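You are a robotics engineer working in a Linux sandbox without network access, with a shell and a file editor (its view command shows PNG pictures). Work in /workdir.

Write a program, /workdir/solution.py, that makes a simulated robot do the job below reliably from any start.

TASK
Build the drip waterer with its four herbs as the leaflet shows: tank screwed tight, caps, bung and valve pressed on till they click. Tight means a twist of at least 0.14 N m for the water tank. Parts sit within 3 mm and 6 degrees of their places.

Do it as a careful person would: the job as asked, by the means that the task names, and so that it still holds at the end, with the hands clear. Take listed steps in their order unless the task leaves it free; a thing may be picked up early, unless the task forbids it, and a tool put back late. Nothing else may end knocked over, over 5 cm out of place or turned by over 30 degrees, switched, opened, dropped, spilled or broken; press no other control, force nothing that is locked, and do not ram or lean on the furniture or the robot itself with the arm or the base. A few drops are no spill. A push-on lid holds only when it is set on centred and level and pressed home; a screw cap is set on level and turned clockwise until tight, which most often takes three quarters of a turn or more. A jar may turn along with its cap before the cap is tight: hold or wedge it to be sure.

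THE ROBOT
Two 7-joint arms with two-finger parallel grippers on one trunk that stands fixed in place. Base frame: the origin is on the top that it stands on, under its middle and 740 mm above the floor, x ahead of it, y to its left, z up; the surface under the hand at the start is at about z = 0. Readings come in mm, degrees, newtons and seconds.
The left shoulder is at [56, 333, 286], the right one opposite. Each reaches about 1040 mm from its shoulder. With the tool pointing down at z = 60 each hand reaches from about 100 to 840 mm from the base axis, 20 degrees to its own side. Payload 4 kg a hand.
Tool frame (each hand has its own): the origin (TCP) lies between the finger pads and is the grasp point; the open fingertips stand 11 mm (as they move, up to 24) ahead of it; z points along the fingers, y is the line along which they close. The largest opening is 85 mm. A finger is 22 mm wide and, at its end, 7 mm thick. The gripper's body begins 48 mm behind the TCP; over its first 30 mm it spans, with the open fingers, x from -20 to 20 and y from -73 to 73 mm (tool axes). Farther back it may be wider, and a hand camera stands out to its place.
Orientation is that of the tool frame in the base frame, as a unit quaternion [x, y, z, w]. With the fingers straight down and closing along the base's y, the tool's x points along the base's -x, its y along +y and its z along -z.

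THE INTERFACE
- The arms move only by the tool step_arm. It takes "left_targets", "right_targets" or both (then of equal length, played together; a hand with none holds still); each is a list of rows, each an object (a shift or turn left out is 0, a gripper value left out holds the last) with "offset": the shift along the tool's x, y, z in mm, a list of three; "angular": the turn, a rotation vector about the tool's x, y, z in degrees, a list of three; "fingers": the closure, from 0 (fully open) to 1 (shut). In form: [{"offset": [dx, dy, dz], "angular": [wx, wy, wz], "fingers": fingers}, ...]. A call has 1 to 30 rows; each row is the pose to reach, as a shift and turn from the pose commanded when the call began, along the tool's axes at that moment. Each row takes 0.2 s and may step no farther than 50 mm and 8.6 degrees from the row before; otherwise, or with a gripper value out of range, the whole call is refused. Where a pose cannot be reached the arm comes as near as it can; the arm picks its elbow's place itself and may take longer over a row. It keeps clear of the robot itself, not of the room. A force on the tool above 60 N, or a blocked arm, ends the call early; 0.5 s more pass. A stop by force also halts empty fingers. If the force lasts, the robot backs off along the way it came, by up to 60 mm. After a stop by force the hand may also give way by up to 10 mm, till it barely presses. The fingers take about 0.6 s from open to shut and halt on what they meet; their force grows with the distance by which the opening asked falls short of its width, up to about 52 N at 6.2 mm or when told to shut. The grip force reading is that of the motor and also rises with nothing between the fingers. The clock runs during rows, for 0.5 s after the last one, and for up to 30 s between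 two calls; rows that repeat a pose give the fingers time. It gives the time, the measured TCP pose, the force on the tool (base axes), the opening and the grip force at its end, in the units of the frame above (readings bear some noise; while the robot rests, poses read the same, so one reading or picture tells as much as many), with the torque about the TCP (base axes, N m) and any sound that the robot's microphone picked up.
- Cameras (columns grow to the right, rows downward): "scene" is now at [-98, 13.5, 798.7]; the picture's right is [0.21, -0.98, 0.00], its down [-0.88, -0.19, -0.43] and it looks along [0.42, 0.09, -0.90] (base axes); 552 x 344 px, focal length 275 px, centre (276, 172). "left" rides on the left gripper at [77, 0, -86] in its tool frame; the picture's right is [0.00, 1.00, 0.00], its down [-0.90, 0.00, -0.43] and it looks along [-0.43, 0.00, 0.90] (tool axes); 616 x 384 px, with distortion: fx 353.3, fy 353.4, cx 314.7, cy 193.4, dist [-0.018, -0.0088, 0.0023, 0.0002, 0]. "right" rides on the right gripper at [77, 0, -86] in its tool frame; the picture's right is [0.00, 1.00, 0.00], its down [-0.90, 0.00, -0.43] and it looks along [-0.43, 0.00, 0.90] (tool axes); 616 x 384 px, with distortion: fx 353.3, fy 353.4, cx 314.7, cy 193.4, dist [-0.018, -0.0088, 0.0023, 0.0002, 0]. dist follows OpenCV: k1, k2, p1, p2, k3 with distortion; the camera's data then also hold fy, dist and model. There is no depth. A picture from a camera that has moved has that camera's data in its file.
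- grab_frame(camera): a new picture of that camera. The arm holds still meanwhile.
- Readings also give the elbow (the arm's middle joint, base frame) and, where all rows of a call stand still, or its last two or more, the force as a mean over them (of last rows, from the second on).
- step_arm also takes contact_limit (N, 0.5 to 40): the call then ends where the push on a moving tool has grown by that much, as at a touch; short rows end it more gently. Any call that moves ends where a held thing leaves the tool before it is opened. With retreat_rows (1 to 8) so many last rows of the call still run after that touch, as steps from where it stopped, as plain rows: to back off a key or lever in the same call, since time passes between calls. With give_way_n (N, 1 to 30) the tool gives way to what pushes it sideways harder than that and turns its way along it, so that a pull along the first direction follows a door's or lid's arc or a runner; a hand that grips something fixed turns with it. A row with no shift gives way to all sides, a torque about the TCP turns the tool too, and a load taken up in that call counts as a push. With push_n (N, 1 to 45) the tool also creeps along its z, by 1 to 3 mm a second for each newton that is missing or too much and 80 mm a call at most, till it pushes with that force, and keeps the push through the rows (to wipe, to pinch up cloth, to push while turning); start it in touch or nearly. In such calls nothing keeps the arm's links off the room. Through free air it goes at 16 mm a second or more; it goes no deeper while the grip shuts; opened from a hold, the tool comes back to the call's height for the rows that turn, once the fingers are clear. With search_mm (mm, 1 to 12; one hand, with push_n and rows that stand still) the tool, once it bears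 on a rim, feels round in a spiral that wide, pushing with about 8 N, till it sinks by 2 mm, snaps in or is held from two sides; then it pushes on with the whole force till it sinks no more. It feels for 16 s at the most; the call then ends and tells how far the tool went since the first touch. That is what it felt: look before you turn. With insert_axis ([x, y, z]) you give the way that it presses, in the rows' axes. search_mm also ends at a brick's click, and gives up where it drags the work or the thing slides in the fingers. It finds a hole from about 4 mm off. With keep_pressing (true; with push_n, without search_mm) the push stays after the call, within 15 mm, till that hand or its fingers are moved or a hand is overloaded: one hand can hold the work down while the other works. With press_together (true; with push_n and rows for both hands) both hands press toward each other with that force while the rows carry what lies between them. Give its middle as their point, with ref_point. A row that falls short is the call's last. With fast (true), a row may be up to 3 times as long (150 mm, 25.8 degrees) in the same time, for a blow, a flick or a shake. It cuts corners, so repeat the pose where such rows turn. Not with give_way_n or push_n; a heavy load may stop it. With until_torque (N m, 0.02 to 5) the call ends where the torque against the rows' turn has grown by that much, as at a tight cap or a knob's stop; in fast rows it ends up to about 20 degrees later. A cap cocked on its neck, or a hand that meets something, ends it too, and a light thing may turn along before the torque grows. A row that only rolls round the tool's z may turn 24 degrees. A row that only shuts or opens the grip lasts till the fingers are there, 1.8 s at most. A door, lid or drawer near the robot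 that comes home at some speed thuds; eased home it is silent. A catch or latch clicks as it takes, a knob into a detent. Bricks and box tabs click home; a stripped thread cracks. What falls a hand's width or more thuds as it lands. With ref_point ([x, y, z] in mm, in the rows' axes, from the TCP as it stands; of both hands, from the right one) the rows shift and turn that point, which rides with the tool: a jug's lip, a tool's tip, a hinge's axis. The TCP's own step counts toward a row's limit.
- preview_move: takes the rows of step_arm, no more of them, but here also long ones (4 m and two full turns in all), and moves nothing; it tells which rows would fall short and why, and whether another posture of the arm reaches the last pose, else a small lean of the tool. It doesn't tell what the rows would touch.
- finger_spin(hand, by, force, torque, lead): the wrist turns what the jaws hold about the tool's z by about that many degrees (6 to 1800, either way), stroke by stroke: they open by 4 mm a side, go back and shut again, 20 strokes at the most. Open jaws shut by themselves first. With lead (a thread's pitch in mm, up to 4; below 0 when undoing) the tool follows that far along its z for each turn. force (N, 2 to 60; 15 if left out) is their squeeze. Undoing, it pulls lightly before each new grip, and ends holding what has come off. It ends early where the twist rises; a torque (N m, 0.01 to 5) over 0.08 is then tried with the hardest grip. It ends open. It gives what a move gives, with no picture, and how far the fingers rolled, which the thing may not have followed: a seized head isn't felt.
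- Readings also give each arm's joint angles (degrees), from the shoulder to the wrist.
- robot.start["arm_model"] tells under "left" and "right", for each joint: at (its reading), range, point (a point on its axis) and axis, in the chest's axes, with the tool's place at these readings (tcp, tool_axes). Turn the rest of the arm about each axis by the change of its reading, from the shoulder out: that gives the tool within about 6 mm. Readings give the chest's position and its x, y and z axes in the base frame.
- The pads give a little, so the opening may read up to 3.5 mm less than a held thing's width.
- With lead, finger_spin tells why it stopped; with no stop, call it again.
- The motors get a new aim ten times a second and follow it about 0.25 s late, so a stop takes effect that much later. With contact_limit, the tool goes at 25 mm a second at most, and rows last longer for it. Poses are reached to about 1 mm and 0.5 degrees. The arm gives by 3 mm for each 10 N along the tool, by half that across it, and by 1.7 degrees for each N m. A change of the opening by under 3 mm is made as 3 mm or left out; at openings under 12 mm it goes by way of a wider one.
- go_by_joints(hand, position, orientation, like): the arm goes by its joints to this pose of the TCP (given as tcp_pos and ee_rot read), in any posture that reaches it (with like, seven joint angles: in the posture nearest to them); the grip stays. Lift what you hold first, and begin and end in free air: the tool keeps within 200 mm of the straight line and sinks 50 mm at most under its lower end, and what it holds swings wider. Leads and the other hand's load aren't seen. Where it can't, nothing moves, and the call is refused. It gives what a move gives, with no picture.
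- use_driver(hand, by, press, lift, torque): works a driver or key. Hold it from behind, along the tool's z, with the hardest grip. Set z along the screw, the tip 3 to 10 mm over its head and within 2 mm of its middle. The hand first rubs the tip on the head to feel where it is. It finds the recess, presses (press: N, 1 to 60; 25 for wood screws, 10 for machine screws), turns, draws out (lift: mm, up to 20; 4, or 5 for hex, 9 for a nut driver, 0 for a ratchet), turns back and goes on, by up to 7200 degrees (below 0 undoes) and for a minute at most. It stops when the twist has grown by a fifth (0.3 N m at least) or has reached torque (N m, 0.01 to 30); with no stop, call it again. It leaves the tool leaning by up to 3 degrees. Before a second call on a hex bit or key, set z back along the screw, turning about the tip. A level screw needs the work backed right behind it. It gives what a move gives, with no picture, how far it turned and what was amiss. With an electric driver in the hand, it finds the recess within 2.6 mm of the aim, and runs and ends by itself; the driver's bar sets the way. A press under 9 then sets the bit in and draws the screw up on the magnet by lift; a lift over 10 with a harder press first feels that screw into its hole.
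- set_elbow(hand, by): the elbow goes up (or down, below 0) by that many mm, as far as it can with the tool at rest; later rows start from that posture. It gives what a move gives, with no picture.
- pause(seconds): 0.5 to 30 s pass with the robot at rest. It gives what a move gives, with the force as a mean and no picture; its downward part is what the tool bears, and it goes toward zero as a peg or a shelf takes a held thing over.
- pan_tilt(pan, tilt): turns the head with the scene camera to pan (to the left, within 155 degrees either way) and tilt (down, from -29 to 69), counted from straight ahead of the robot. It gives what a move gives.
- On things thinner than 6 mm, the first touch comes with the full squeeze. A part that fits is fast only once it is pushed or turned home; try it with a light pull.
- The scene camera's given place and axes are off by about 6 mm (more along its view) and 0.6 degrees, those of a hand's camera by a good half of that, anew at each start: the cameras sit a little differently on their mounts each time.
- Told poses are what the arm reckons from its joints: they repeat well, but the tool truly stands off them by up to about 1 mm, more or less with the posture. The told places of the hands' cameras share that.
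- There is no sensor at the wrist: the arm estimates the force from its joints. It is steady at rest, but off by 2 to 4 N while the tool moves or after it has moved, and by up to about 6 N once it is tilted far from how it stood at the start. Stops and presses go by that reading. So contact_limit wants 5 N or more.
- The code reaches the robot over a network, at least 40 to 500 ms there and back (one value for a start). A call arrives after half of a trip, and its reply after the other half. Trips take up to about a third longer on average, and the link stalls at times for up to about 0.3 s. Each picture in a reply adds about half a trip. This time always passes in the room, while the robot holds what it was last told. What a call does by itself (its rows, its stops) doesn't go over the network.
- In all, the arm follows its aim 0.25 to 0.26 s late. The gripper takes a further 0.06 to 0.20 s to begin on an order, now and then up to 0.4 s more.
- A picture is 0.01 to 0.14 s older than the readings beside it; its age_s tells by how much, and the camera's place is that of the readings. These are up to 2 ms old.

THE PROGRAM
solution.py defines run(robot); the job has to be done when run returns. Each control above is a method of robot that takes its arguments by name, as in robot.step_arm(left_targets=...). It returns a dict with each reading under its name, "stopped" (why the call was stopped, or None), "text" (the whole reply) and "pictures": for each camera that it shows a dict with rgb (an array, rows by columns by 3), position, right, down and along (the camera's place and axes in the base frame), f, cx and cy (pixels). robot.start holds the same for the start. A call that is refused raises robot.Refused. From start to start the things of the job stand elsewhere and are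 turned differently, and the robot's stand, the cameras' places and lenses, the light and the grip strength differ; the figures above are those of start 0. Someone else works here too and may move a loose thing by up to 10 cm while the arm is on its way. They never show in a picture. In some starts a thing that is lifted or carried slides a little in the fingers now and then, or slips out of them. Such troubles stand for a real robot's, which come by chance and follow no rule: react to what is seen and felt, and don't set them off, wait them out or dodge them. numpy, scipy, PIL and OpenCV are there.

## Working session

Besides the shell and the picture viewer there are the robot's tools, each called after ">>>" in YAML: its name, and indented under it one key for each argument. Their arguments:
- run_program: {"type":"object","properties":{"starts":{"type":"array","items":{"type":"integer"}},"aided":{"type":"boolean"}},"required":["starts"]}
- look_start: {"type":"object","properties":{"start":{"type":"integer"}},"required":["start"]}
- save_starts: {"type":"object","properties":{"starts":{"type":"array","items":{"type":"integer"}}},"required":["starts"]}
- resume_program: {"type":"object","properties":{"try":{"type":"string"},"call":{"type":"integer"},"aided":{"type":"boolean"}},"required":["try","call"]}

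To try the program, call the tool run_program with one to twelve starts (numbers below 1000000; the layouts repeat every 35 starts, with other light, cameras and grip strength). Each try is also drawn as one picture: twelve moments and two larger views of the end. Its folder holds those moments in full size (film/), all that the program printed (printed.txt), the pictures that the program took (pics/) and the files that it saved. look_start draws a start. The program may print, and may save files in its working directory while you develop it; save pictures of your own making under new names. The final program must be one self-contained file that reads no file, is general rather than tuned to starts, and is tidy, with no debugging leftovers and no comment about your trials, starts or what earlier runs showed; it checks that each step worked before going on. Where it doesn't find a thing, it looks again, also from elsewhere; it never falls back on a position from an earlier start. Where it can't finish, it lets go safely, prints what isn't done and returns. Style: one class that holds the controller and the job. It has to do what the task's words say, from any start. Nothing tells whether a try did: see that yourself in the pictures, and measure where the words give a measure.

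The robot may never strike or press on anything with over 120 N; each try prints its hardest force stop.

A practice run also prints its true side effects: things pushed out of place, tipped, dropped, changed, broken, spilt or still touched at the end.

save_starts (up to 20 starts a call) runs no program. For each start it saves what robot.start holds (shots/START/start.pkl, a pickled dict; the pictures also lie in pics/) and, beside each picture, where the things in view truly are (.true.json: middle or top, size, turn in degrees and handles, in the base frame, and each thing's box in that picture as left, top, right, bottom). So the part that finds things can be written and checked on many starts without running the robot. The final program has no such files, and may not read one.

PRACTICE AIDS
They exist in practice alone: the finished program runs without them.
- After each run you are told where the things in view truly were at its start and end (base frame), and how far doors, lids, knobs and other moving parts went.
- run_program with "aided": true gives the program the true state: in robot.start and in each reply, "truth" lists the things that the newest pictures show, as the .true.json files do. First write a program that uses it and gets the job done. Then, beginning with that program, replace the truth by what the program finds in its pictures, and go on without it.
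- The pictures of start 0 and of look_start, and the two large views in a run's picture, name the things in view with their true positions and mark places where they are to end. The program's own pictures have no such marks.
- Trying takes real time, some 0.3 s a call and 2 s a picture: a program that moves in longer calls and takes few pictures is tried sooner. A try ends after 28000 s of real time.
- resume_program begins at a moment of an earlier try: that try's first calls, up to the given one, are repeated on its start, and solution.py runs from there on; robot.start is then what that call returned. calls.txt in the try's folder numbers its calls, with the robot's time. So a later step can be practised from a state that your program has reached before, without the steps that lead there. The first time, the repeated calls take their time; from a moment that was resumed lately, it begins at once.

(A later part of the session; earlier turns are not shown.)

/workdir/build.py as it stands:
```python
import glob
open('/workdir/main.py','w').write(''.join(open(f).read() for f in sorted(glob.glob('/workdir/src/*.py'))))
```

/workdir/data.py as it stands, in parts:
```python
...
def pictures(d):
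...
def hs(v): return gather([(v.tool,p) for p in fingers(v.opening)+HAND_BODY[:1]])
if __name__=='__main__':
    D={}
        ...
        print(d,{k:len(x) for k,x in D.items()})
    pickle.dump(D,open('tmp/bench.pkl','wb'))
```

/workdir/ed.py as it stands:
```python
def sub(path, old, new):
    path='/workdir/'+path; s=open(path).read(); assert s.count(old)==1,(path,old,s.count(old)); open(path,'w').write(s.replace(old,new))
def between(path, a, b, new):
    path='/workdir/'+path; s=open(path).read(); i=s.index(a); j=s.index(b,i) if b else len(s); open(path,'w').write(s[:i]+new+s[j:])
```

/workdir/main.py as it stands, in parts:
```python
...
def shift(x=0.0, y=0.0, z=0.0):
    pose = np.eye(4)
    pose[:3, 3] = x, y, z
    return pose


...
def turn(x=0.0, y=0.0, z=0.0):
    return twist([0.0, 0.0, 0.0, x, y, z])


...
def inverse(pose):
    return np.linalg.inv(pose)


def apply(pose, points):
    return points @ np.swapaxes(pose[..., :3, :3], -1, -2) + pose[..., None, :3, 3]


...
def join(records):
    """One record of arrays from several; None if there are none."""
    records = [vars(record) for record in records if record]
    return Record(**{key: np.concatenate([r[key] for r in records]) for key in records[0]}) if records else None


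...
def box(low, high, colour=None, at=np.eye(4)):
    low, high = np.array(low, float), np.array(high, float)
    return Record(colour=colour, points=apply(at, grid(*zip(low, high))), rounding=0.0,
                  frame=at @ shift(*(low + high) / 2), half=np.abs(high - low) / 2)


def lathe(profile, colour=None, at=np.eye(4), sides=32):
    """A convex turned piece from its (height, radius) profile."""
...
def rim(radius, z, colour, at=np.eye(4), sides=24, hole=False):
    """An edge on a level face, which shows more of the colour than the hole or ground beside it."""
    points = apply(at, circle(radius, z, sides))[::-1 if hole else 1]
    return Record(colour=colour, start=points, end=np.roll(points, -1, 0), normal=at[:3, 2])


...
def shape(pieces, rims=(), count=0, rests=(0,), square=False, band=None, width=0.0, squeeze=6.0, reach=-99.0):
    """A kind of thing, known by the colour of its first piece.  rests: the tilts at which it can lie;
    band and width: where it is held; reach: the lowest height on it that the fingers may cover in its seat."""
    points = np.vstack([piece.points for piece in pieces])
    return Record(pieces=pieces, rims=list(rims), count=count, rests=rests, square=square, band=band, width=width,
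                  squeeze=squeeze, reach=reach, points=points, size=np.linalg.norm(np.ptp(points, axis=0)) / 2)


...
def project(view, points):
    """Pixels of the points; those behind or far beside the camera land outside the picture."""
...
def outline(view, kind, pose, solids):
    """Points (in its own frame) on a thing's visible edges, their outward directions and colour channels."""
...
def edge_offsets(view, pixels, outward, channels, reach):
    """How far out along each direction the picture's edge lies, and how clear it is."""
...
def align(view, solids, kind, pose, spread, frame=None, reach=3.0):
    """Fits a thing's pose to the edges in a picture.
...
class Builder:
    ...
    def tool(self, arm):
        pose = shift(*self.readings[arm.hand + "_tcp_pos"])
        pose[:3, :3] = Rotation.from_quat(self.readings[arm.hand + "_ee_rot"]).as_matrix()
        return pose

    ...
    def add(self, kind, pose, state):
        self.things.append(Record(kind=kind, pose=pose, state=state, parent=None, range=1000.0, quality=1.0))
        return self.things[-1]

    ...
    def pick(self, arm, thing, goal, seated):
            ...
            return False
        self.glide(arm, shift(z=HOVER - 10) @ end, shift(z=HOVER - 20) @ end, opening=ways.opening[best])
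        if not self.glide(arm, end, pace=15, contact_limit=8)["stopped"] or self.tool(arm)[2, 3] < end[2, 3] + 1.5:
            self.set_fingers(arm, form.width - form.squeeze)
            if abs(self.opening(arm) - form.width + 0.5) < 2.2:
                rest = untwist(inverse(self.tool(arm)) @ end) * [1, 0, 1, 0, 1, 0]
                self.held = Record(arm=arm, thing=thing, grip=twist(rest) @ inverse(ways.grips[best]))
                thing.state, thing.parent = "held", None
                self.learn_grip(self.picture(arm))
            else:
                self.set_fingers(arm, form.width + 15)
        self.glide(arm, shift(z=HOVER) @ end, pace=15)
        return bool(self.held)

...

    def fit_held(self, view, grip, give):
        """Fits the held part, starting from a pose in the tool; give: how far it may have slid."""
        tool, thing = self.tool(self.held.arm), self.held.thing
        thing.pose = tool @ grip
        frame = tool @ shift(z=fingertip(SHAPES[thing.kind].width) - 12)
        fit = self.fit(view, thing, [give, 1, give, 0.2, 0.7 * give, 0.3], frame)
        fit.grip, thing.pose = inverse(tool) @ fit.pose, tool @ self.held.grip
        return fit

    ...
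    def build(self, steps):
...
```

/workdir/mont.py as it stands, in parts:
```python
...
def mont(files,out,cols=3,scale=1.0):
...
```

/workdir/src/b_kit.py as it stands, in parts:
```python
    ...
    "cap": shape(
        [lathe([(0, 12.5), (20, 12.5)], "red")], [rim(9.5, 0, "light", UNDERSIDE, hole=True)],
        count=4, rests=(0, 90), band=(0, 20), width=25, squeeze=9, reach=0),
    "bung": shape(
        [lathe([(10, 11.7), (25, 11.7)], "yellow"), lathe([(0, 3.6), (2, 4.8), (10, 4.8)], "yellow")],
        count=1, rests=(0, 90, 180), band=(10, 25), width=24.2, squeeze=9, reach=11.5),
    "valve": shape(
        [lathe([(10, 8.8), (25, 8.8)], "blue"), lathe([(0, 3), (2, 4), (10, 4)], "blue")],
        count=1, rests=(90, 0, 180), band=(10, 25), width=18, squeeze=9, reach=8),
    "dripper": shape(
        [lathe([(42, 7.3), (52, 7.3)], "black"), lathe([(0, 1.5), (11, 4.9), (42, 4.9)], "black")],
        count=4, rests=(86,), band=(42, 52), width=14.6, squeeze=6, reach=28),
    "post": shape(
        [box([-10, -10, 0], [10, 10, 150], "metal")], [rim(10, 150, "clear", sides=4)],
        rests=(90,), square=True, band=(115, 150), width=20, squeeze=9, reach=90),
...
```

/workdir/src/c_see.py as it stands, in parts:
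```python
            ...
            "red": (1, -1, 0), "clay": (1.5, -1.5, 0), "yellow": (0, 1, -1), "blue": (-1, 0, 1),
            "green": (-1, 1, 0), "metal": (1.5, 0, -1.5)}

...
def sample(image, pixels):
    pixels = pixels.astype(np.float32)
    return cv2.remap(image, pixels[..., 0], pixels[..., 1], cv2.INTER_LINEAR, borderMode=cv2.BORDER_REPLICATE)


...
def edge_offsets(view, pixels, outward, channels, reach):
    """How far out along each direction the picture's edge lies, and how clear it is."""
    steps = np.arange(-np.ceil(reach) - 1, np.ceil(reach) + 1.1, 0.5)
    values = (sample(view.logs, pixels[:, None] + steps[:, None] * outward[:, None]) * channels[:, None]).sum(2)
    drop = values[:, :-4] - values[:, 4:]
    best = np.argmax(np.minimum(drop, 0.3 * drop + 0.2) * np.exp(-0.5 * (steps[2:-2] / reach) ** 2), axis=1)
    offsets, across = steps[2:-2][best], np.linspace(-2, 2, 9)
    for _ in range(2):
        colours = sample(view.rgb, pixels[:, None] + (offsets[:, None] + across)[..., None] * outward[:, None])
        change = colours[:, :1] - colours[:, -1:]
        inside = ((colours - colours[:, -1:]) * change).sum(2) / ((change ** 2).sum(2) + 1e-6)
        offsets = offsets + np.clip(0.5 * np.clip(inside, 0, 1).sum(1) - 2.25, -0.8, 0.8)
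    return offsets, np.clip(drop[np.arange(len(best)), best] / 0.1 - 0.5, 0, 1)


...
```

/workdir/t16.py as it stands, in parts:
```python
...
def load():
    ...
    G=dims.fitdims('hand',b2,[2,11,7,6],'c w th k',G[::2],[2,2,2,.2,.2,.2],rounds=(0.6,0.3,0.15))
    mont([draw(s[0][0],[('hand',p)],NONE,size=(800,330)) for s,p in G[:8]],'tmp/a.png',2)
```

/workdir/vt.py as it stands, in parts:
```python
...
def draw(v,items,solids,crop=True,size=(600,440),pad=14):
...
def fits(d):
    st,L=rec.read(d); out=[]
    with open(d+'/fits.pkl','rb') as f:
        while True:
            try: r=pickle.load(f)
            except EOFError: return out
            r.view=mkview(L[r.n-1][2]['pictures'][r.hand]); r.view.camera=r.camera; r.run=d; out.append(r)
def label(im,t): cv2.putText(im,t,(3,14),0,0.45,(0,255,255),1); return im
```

```bash
cd /workdir; cat > dims.py <<'EOF'
from data import *
def cost(S,kind):
    tot=0;n=0
    for v,s,pose in S:
        P,o,c=outline(v,kind,pose,s)
        if not len(P): continue
        e,w=edge_offsets(v,project(v,apply(pose,P)),o,c,2.5)
        tot+=(w*np.log1p((e/0.6)**2)+(1-w)*1.0).mean(); n+=1
    return tot/n
def refit(S,kind): return [(v,s,align(v,s,kind,p,[2,2,0.3,0,0,2*(SHAPES[kind].square or p[2,2]<.9)],reach=2.5).pose) for v,s,p in S]
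def fitdims(kind,build,x,names,S,rounds=(0.6,0.3,0.2,0.1)):
    x=np.array(x,float); old=SHAPES[kind]; S0=S
    def setx(x):
        f=build(*x); SHAPES[kind]=Record(**{**vars(old),'pieces':f.pieces,'rims':f.rims})
    for st in rounds:
        setx(x); S=refit([(v,s,shift(z=p0[2,3]-p[2,3])@p) for (v,s,p),(_,_,p0) in zip(S,S0)],kind); c0=cost(S,kind)
        for k in range(len(x)):
            for sg in (1,-1):
                moved=False
                for _ in range(4):
                    y=x.copy(); y[k]+=sg*st; setx(y); c=cost(S,kind)
                    if c<c0-1e-4: x,c0,moved=y,c,True
                    else: break
                if moved: break
        setx(x)
    print(kind,round(c0,3),' '.join(f'{n}={v:.1f}' for n,v in zip(names.split(),x)))
    return S
def bias(S,S0,kind):
    z=[align(v,s,kind,shift(z=p0[2,3]-p[2,3])@p,[4,4,4,0,0,0],reach=2.5) for (v,s,p),(_,_,p0) in zip(S,S0)]
    print('   z bias',np.array([f.change[2] for f in z]).round(1),'sup',np.array([f.support for f in z]).round(1))
def heldset(runs):
    H={}
    for d in runs:
        V={v.n:v for v in pictures(d)}; seen=set()
        for r in fits(d):
            if r.who=='learn_grip': grip=inverse(r.tool)@r.pose; H.setdefault(r.kind+'@grasp',[]).append((V[r.n],r.pose))
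            if r.who=='fit_held' and r.n not in seen and r.spread[0]<1: seen.add(r.n); H.setdefault(r.kind,[]).append((V[r.n],r.tool@grip))
    return H
if __name__=='__main__':
    pickle.dump(heldset(sorted(glob.glob('runs/018_*'))),open('tmp/held.pkl','wb'))
    D=pickle.load(open('tmp/bench.pkl','rb')); H=pickle.load(open('tmp/held.pkl','rb')); ims=[]
    for kind in('cap','bung','dripper','valve'):
        A=sorted(D[kind],key=lambda x:np.linalg.norm(x[0].camera[:3,3]-x[1][:3,3]))
        for v,p in A[:(5 if kind=='valve' else 2)]+H.get(kind,[])[:3]:
            f=align(v,hs(v),kind,p,[2,2,0,0,0,0]); ims.append(label(draw(v,[(kind,f.pose)],hs(v),size=(320,300)),f'{v.run[-10:]} {v.n} {f.support:.2f}'))
    mont(ims,'tmp/a.png',5)
EOF
OMP_NUM_THREADS=1 python3 dims.py
```

```text
(no output)
```

View /workdir/tmp/a.png

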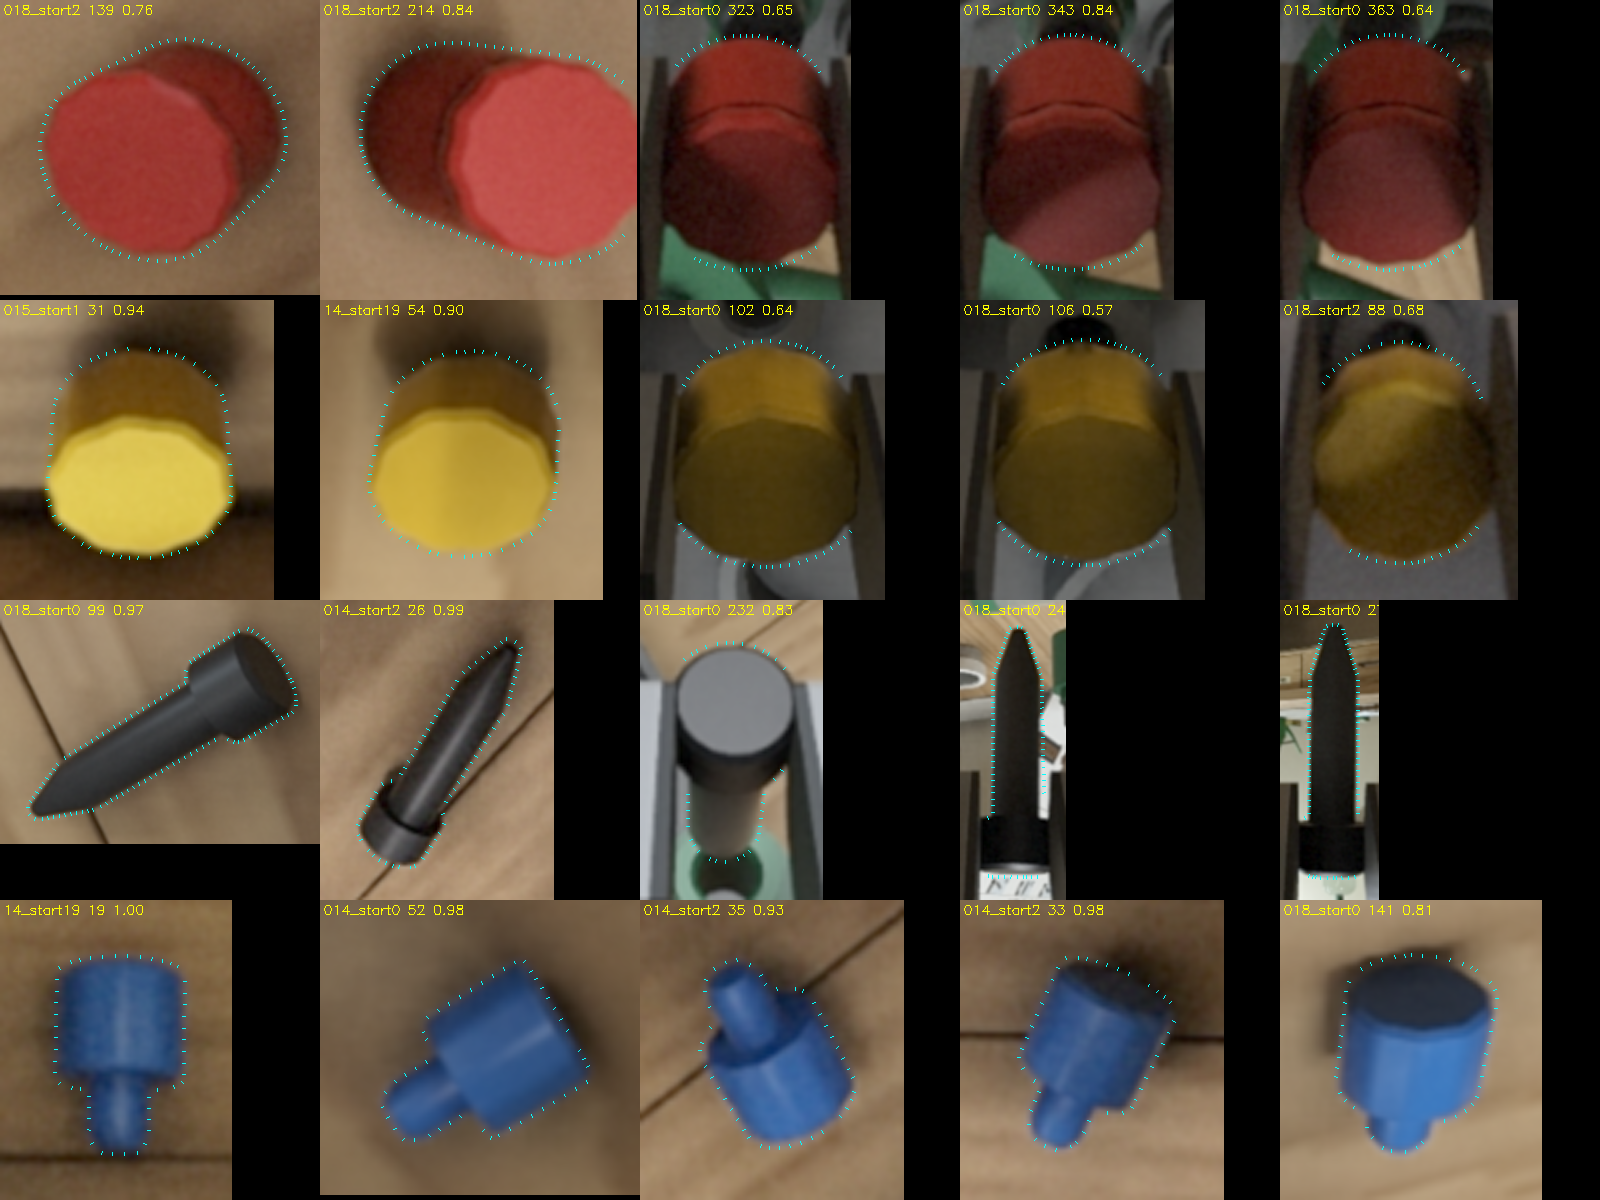

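```bash
cd /workdir; cat > t21.py <<'EOF'
from dims import *
D=pickle.load(open('tmp/bench.pkl','rb')); H=pickle.load(open('tmp/held.pkl','rb'))
def S(kind,n=8,m=8):
    A=sorted(D.get(kind,[]),key=lambda x:np.linalg.norm(x[0].camera[:3,3]-x[1][:3,3]))[:n]+H.get(kind,[])[:m]
    return [(v,hs(v),p) for v,p in A]
def go(kind,build,x,names,**k):
    S0=S(kind,**k); bias(S0,S0,kind); S1=fitdims(kind,build,x,names,S0); bias(S1,S0,kind); return S1
go('cap',lambda r0,r,c,rt:shape([lathe([(0,r0),(20-c,r),(20,rt)],'red')]),[12.3,12.3,1.5,11.5],'r0 r c rt')
go('bung',lambda r0,r,c,rt,z0:shape([lathe([(z0,r0),(25-c,r),(25,rt)],'yellow'),lathe([(0,3.6),(2,4.8),(z0,4.8)],'yellow')]),[11.7,11.7,1,11,10],'r0 r c rt z0')
go('valve',lambda r,rt,z0,s,s0,c:shape([lathe([(z0,r),(24,r),(25,rt)],'blue'),lathe([(0,s0),(c,s),(z0,s)],'blue')]),[8.8,8.3,10,4,3,2],'r rt z0 s s0 c')
go('dripper',lambda r,top,z0,s,s0,c,tip:shape([lathe([(z0,r),(top,r)],'black'),lathe([(tip,s0),(c,s),(z0,s)],'black')]),[7.3,52,42,4.9,1.5,11,0],'r top z0 s s0 c tip')
for k in ('herb','cross','lid','strainer','tank'): S0=S(k,5,6); print(k); bias(S0,S0,k)
EOF
OMP_NUM_THREADS=1 python3 t21.py
```

```text
   z bias [-3.7 -3.7 -5.2 -2.6 -3.6 -5.2 -4.8 -4.1 -3.2 -1.8 -2.8 -3. ] sup [1. 1. 1. 1. 1. 1. 1. 1. 1. 1. 1. 1.]
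cap 0.271 r0=12.3 r=12.3 c=1.4 rt=11.5
   z bias [ 0.3  0.4 -1.1  1.1  1.3 -0.5  0.2  1.2 -0.   1.3  0.4  0.2] sup [1.  1.  1.  0.9 1.  1.  1.  1.  1.  1.  1.  1. ]
   z bias [-2.  -3.4 -5.5 -4.4 -4.9 -3.7 -5.4 -5.4 -2.9 -2.7 -4.1 -4.2 -0.7] sup [1.  1.  1.  1.  1.  0.9 1.  0.9 1.  1.  1.  1.  1. ]
bung 0.409 r0=11.6 r=11.7 c=1.2 rt=11.0 z0=10.5
   z bias [  0.9   1.1  -1.7  -0.7 -16.8  -0.8  -0.6  -2.    0.3   0.4  -0.2  -0.4   0.6] sup [1.  1.  1.  1.  0.8 1.  1.  0.9 1.  1.  1.  1.  1. ]
   z bias [-4.4 -2.9 -4.8 -2.4 -2.3 -5.7 -1.7 -5.7] sup [1. 1. 1. 1. 1. 1. 1. 1.]
valve 0.169 r=8.7 rt=7.8 z0=10.4 s=4.0 s0=3.0 c=2.4
   z bias [-1.9 -1.1 -0.7  0.8  1.  -0.7  1.  -3.1] sup [1. 1. 1. 1. 1. 1. 1. 1.]
   z bias [-0.5 -1.5 -1.8 -0.8 -2.2 -2.3 -0.3 -1.9 -1.  -0.4 -0.3 -1.  -0.4 -0.5 -0.5 -0.4] sup [1.  1.  1.  0.9 0.9 1.  0.7 0.8 0.8 0.9 1.  1.  0.8 0.7 1.  1. ]
dripper 0.557 r=7.3 top=52.0 z0=42.3 s=4.8 s0=1.4 c=10.8 tip=0.2
   z bias [ 0.3 -0.6 -0.9  0.1 -1.8 -1.1  0.6 -0.8 -0.  -0.4 -0.4 -0.4 -0.1 -0.6 -0.4 -0.4] sup [1.  1.  1.  0.9 0.9 1.  0.7 0.7 0.8 0.9 0.9 1.  0.8 0.7 1.  1. ]
herb
   z bias [-1.  -0.7 -1.1 -1.4 -1.1  0.1  0.8 -0.2  0.2 -1.3 -0.7] sup [0.8 0.8 0.8 0.8 0.8 0.6 0.8 0.6 0.7 0.6 0.7]
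cross
   z bias [ 0.1 -0.   0.9  0.2  1.   0.8 -0.2  0.7] sup [1.  1.  1.  1.  1.  0.9 0.8 0.8]
lid
   z bias [-1.4 -0.7 -2.3 -3.1 -0.7] sup [0.9 0.9 1.  0.8 0.9]
strainer
   z bias [-0.3 -0.2 -0.3] sup [0.9 0.9 0.9]
tank
   z bias [ 1.   0.5 -0.2 -1. ] sup [1.  1.  0.9 1. ]
```

```bash
cd /workdir; python3 - <<'EOF'
from ed import *
K='src/b_kit.py'
sub(K,'[lathe([(0, 12.5), (20, 12.5)], "red")]','[lathe([(0, 12.3), (18.6, 12.3), (20, 11.5)], "red")]')
sub(K,'''[lathe([(10, 11.7), (25, 11.7)], "yellow"), lathe([(0, 3.6), (2, 4.8), (10, 4.8)], "yellow")]''','''[lathe([(10.3, 11.65), (23.8, 11.65), (25, 11)], "yellow"), lathe([(0, 3.6), (2, 4.8), (10.3, 4.8)], "yellow")]''')
sub(K,'''[lathe([(10, 8.8), (25, 8.8)], "blue"), lathe([(0, 3), (2, 4), (10, 4)], "blue")]''','''[lathe([(10.3, 8.7), (24, 8.7), (25, 7.8)], "blue"), lathe([(0, 3), (2.4, 4), (10.3, 4)], "blue")]''')
sub(K,'''[lathe([(42, 7.3), (52, 7.3)], "black"), lathe([(0, 1.5), (11, 4.9), (42, 4.9)], "black")]''','''[lathe([(42.2, 7.3), (52, 7.3)], "black"), lathe([(0.2, 1.4), (10.8, 4.8), (42.2, 4.8)], "black")]''')
sub(K,'''[box([-10, -10, 0], [10, 10, 150], "metal")], [rim(10, 150, "clear", sides=4)],''','''[lathe([(0, 8.5), (1.5, 10), (148.5, 10), (150, 8.5)], "metal", sides=4)], [rim(8.5, 150, "metal", sides=4)],''')
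sub('src/c_see.py','"metal": (1.5, 0, -1.5)','"metal": (0, 0, 0)')
sub('src/c_see.py','''    values = (sample(view.logs, pixels[:, None] + steps[:, None] * outward[:, None]) * channels[:, None]).sum(2)
    drop = values[:, :-4] - values[:, 4:]
''','''    values = sample(view.logs, pixels[:, None] + steps[:, None] * outward[:, None])
    change = values[:, :-4] - values[:, 4:]
    drop = np.where(channels.any(1)[:, None], (change * channels[:, None]).sum(2), np.linalg.norm(change, axis=2))
''')
sub('src/c_see.py','''and how clear it is."""''','''and how clear it is.

    An edge is a drop in the colour channel; with a channel of zeros, any change.
    """''')
EOF
python3 build.py; cat > t22.py <<'EOF'
from dims import *
S0=[]
for d in sorted(glob.glob('runs/018_*')):
    V={v.n:v for v in pictures(d)}; seen=set()
    for r in fits(d):
        if r.kind=='post' and r.n not in seen and r.who!='learn_grip':
            seen.add(r.n); v=V[r.n]; t=r.true; p=shift(*t['centre'])@turn(z=t['yaw'])@shift(z=-75)
            if r.who=='fit_held': p[:3,:3]=v.tool[:3,:3]@turn(y=180)[:3,:3]
            S0.append((v,r.solids,p))
def show(S):
    ims=[]
    for v,s,p in S:
        f=align(v,s,'post',p,[2,2,0,0,0,0.5]); ims.append(label(draw(v,[('post',f.pose)],s,size=(230,450),pad=20),f'{v.n} {f.support:.2f} {f.change[:2].round(1)}'))
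    mont(ims,'tmp/a.png',6)
bias(S0,S0,'post')
S1=fitdims('post',lambda w,c,wt,cb,wb:shape([lathe([(0,wb),(cb,w),(150-c,w),(150,wt)],'metal',sides=4)],[rim(wt,150,'metal',sides=4)]),[10,1.5,8.5,1.5,8.5],'w c wt cb wb',S0); bias(S1,S0,'post'); show(S0)
EOF
OMP_NUM_THREADS=1 python3 t22.py
```

```text
   z bias [-2.9  0.1 -1.8 -0.7  0.5 -5.6 -5.5 -1.9 -0.2 15.  -0.5 -2.5 -0.2  0.3 -0.6] sup [0.8 1.  0.9 0.9 0.9 0.7 0.7 0.7 0.4 0.5 0.9 0.9 0.9 1.  0.9]
post 0.699 w=10.0 c=2.3 wt=8.4 cb=1.4 wb=8.5
   z bias [-2.7  0.7 -1.7 -0.5  0.7 -4.6 -4.1 -1.5  7.4  3.7  2.2 -1.2  0.3  0.6  0.7] sup [0.9 1.  0.9 0.9 0.9 0.8 0.8 0.7 0.6 0.5 0.8 1.  0.9 1.  0.9]
```

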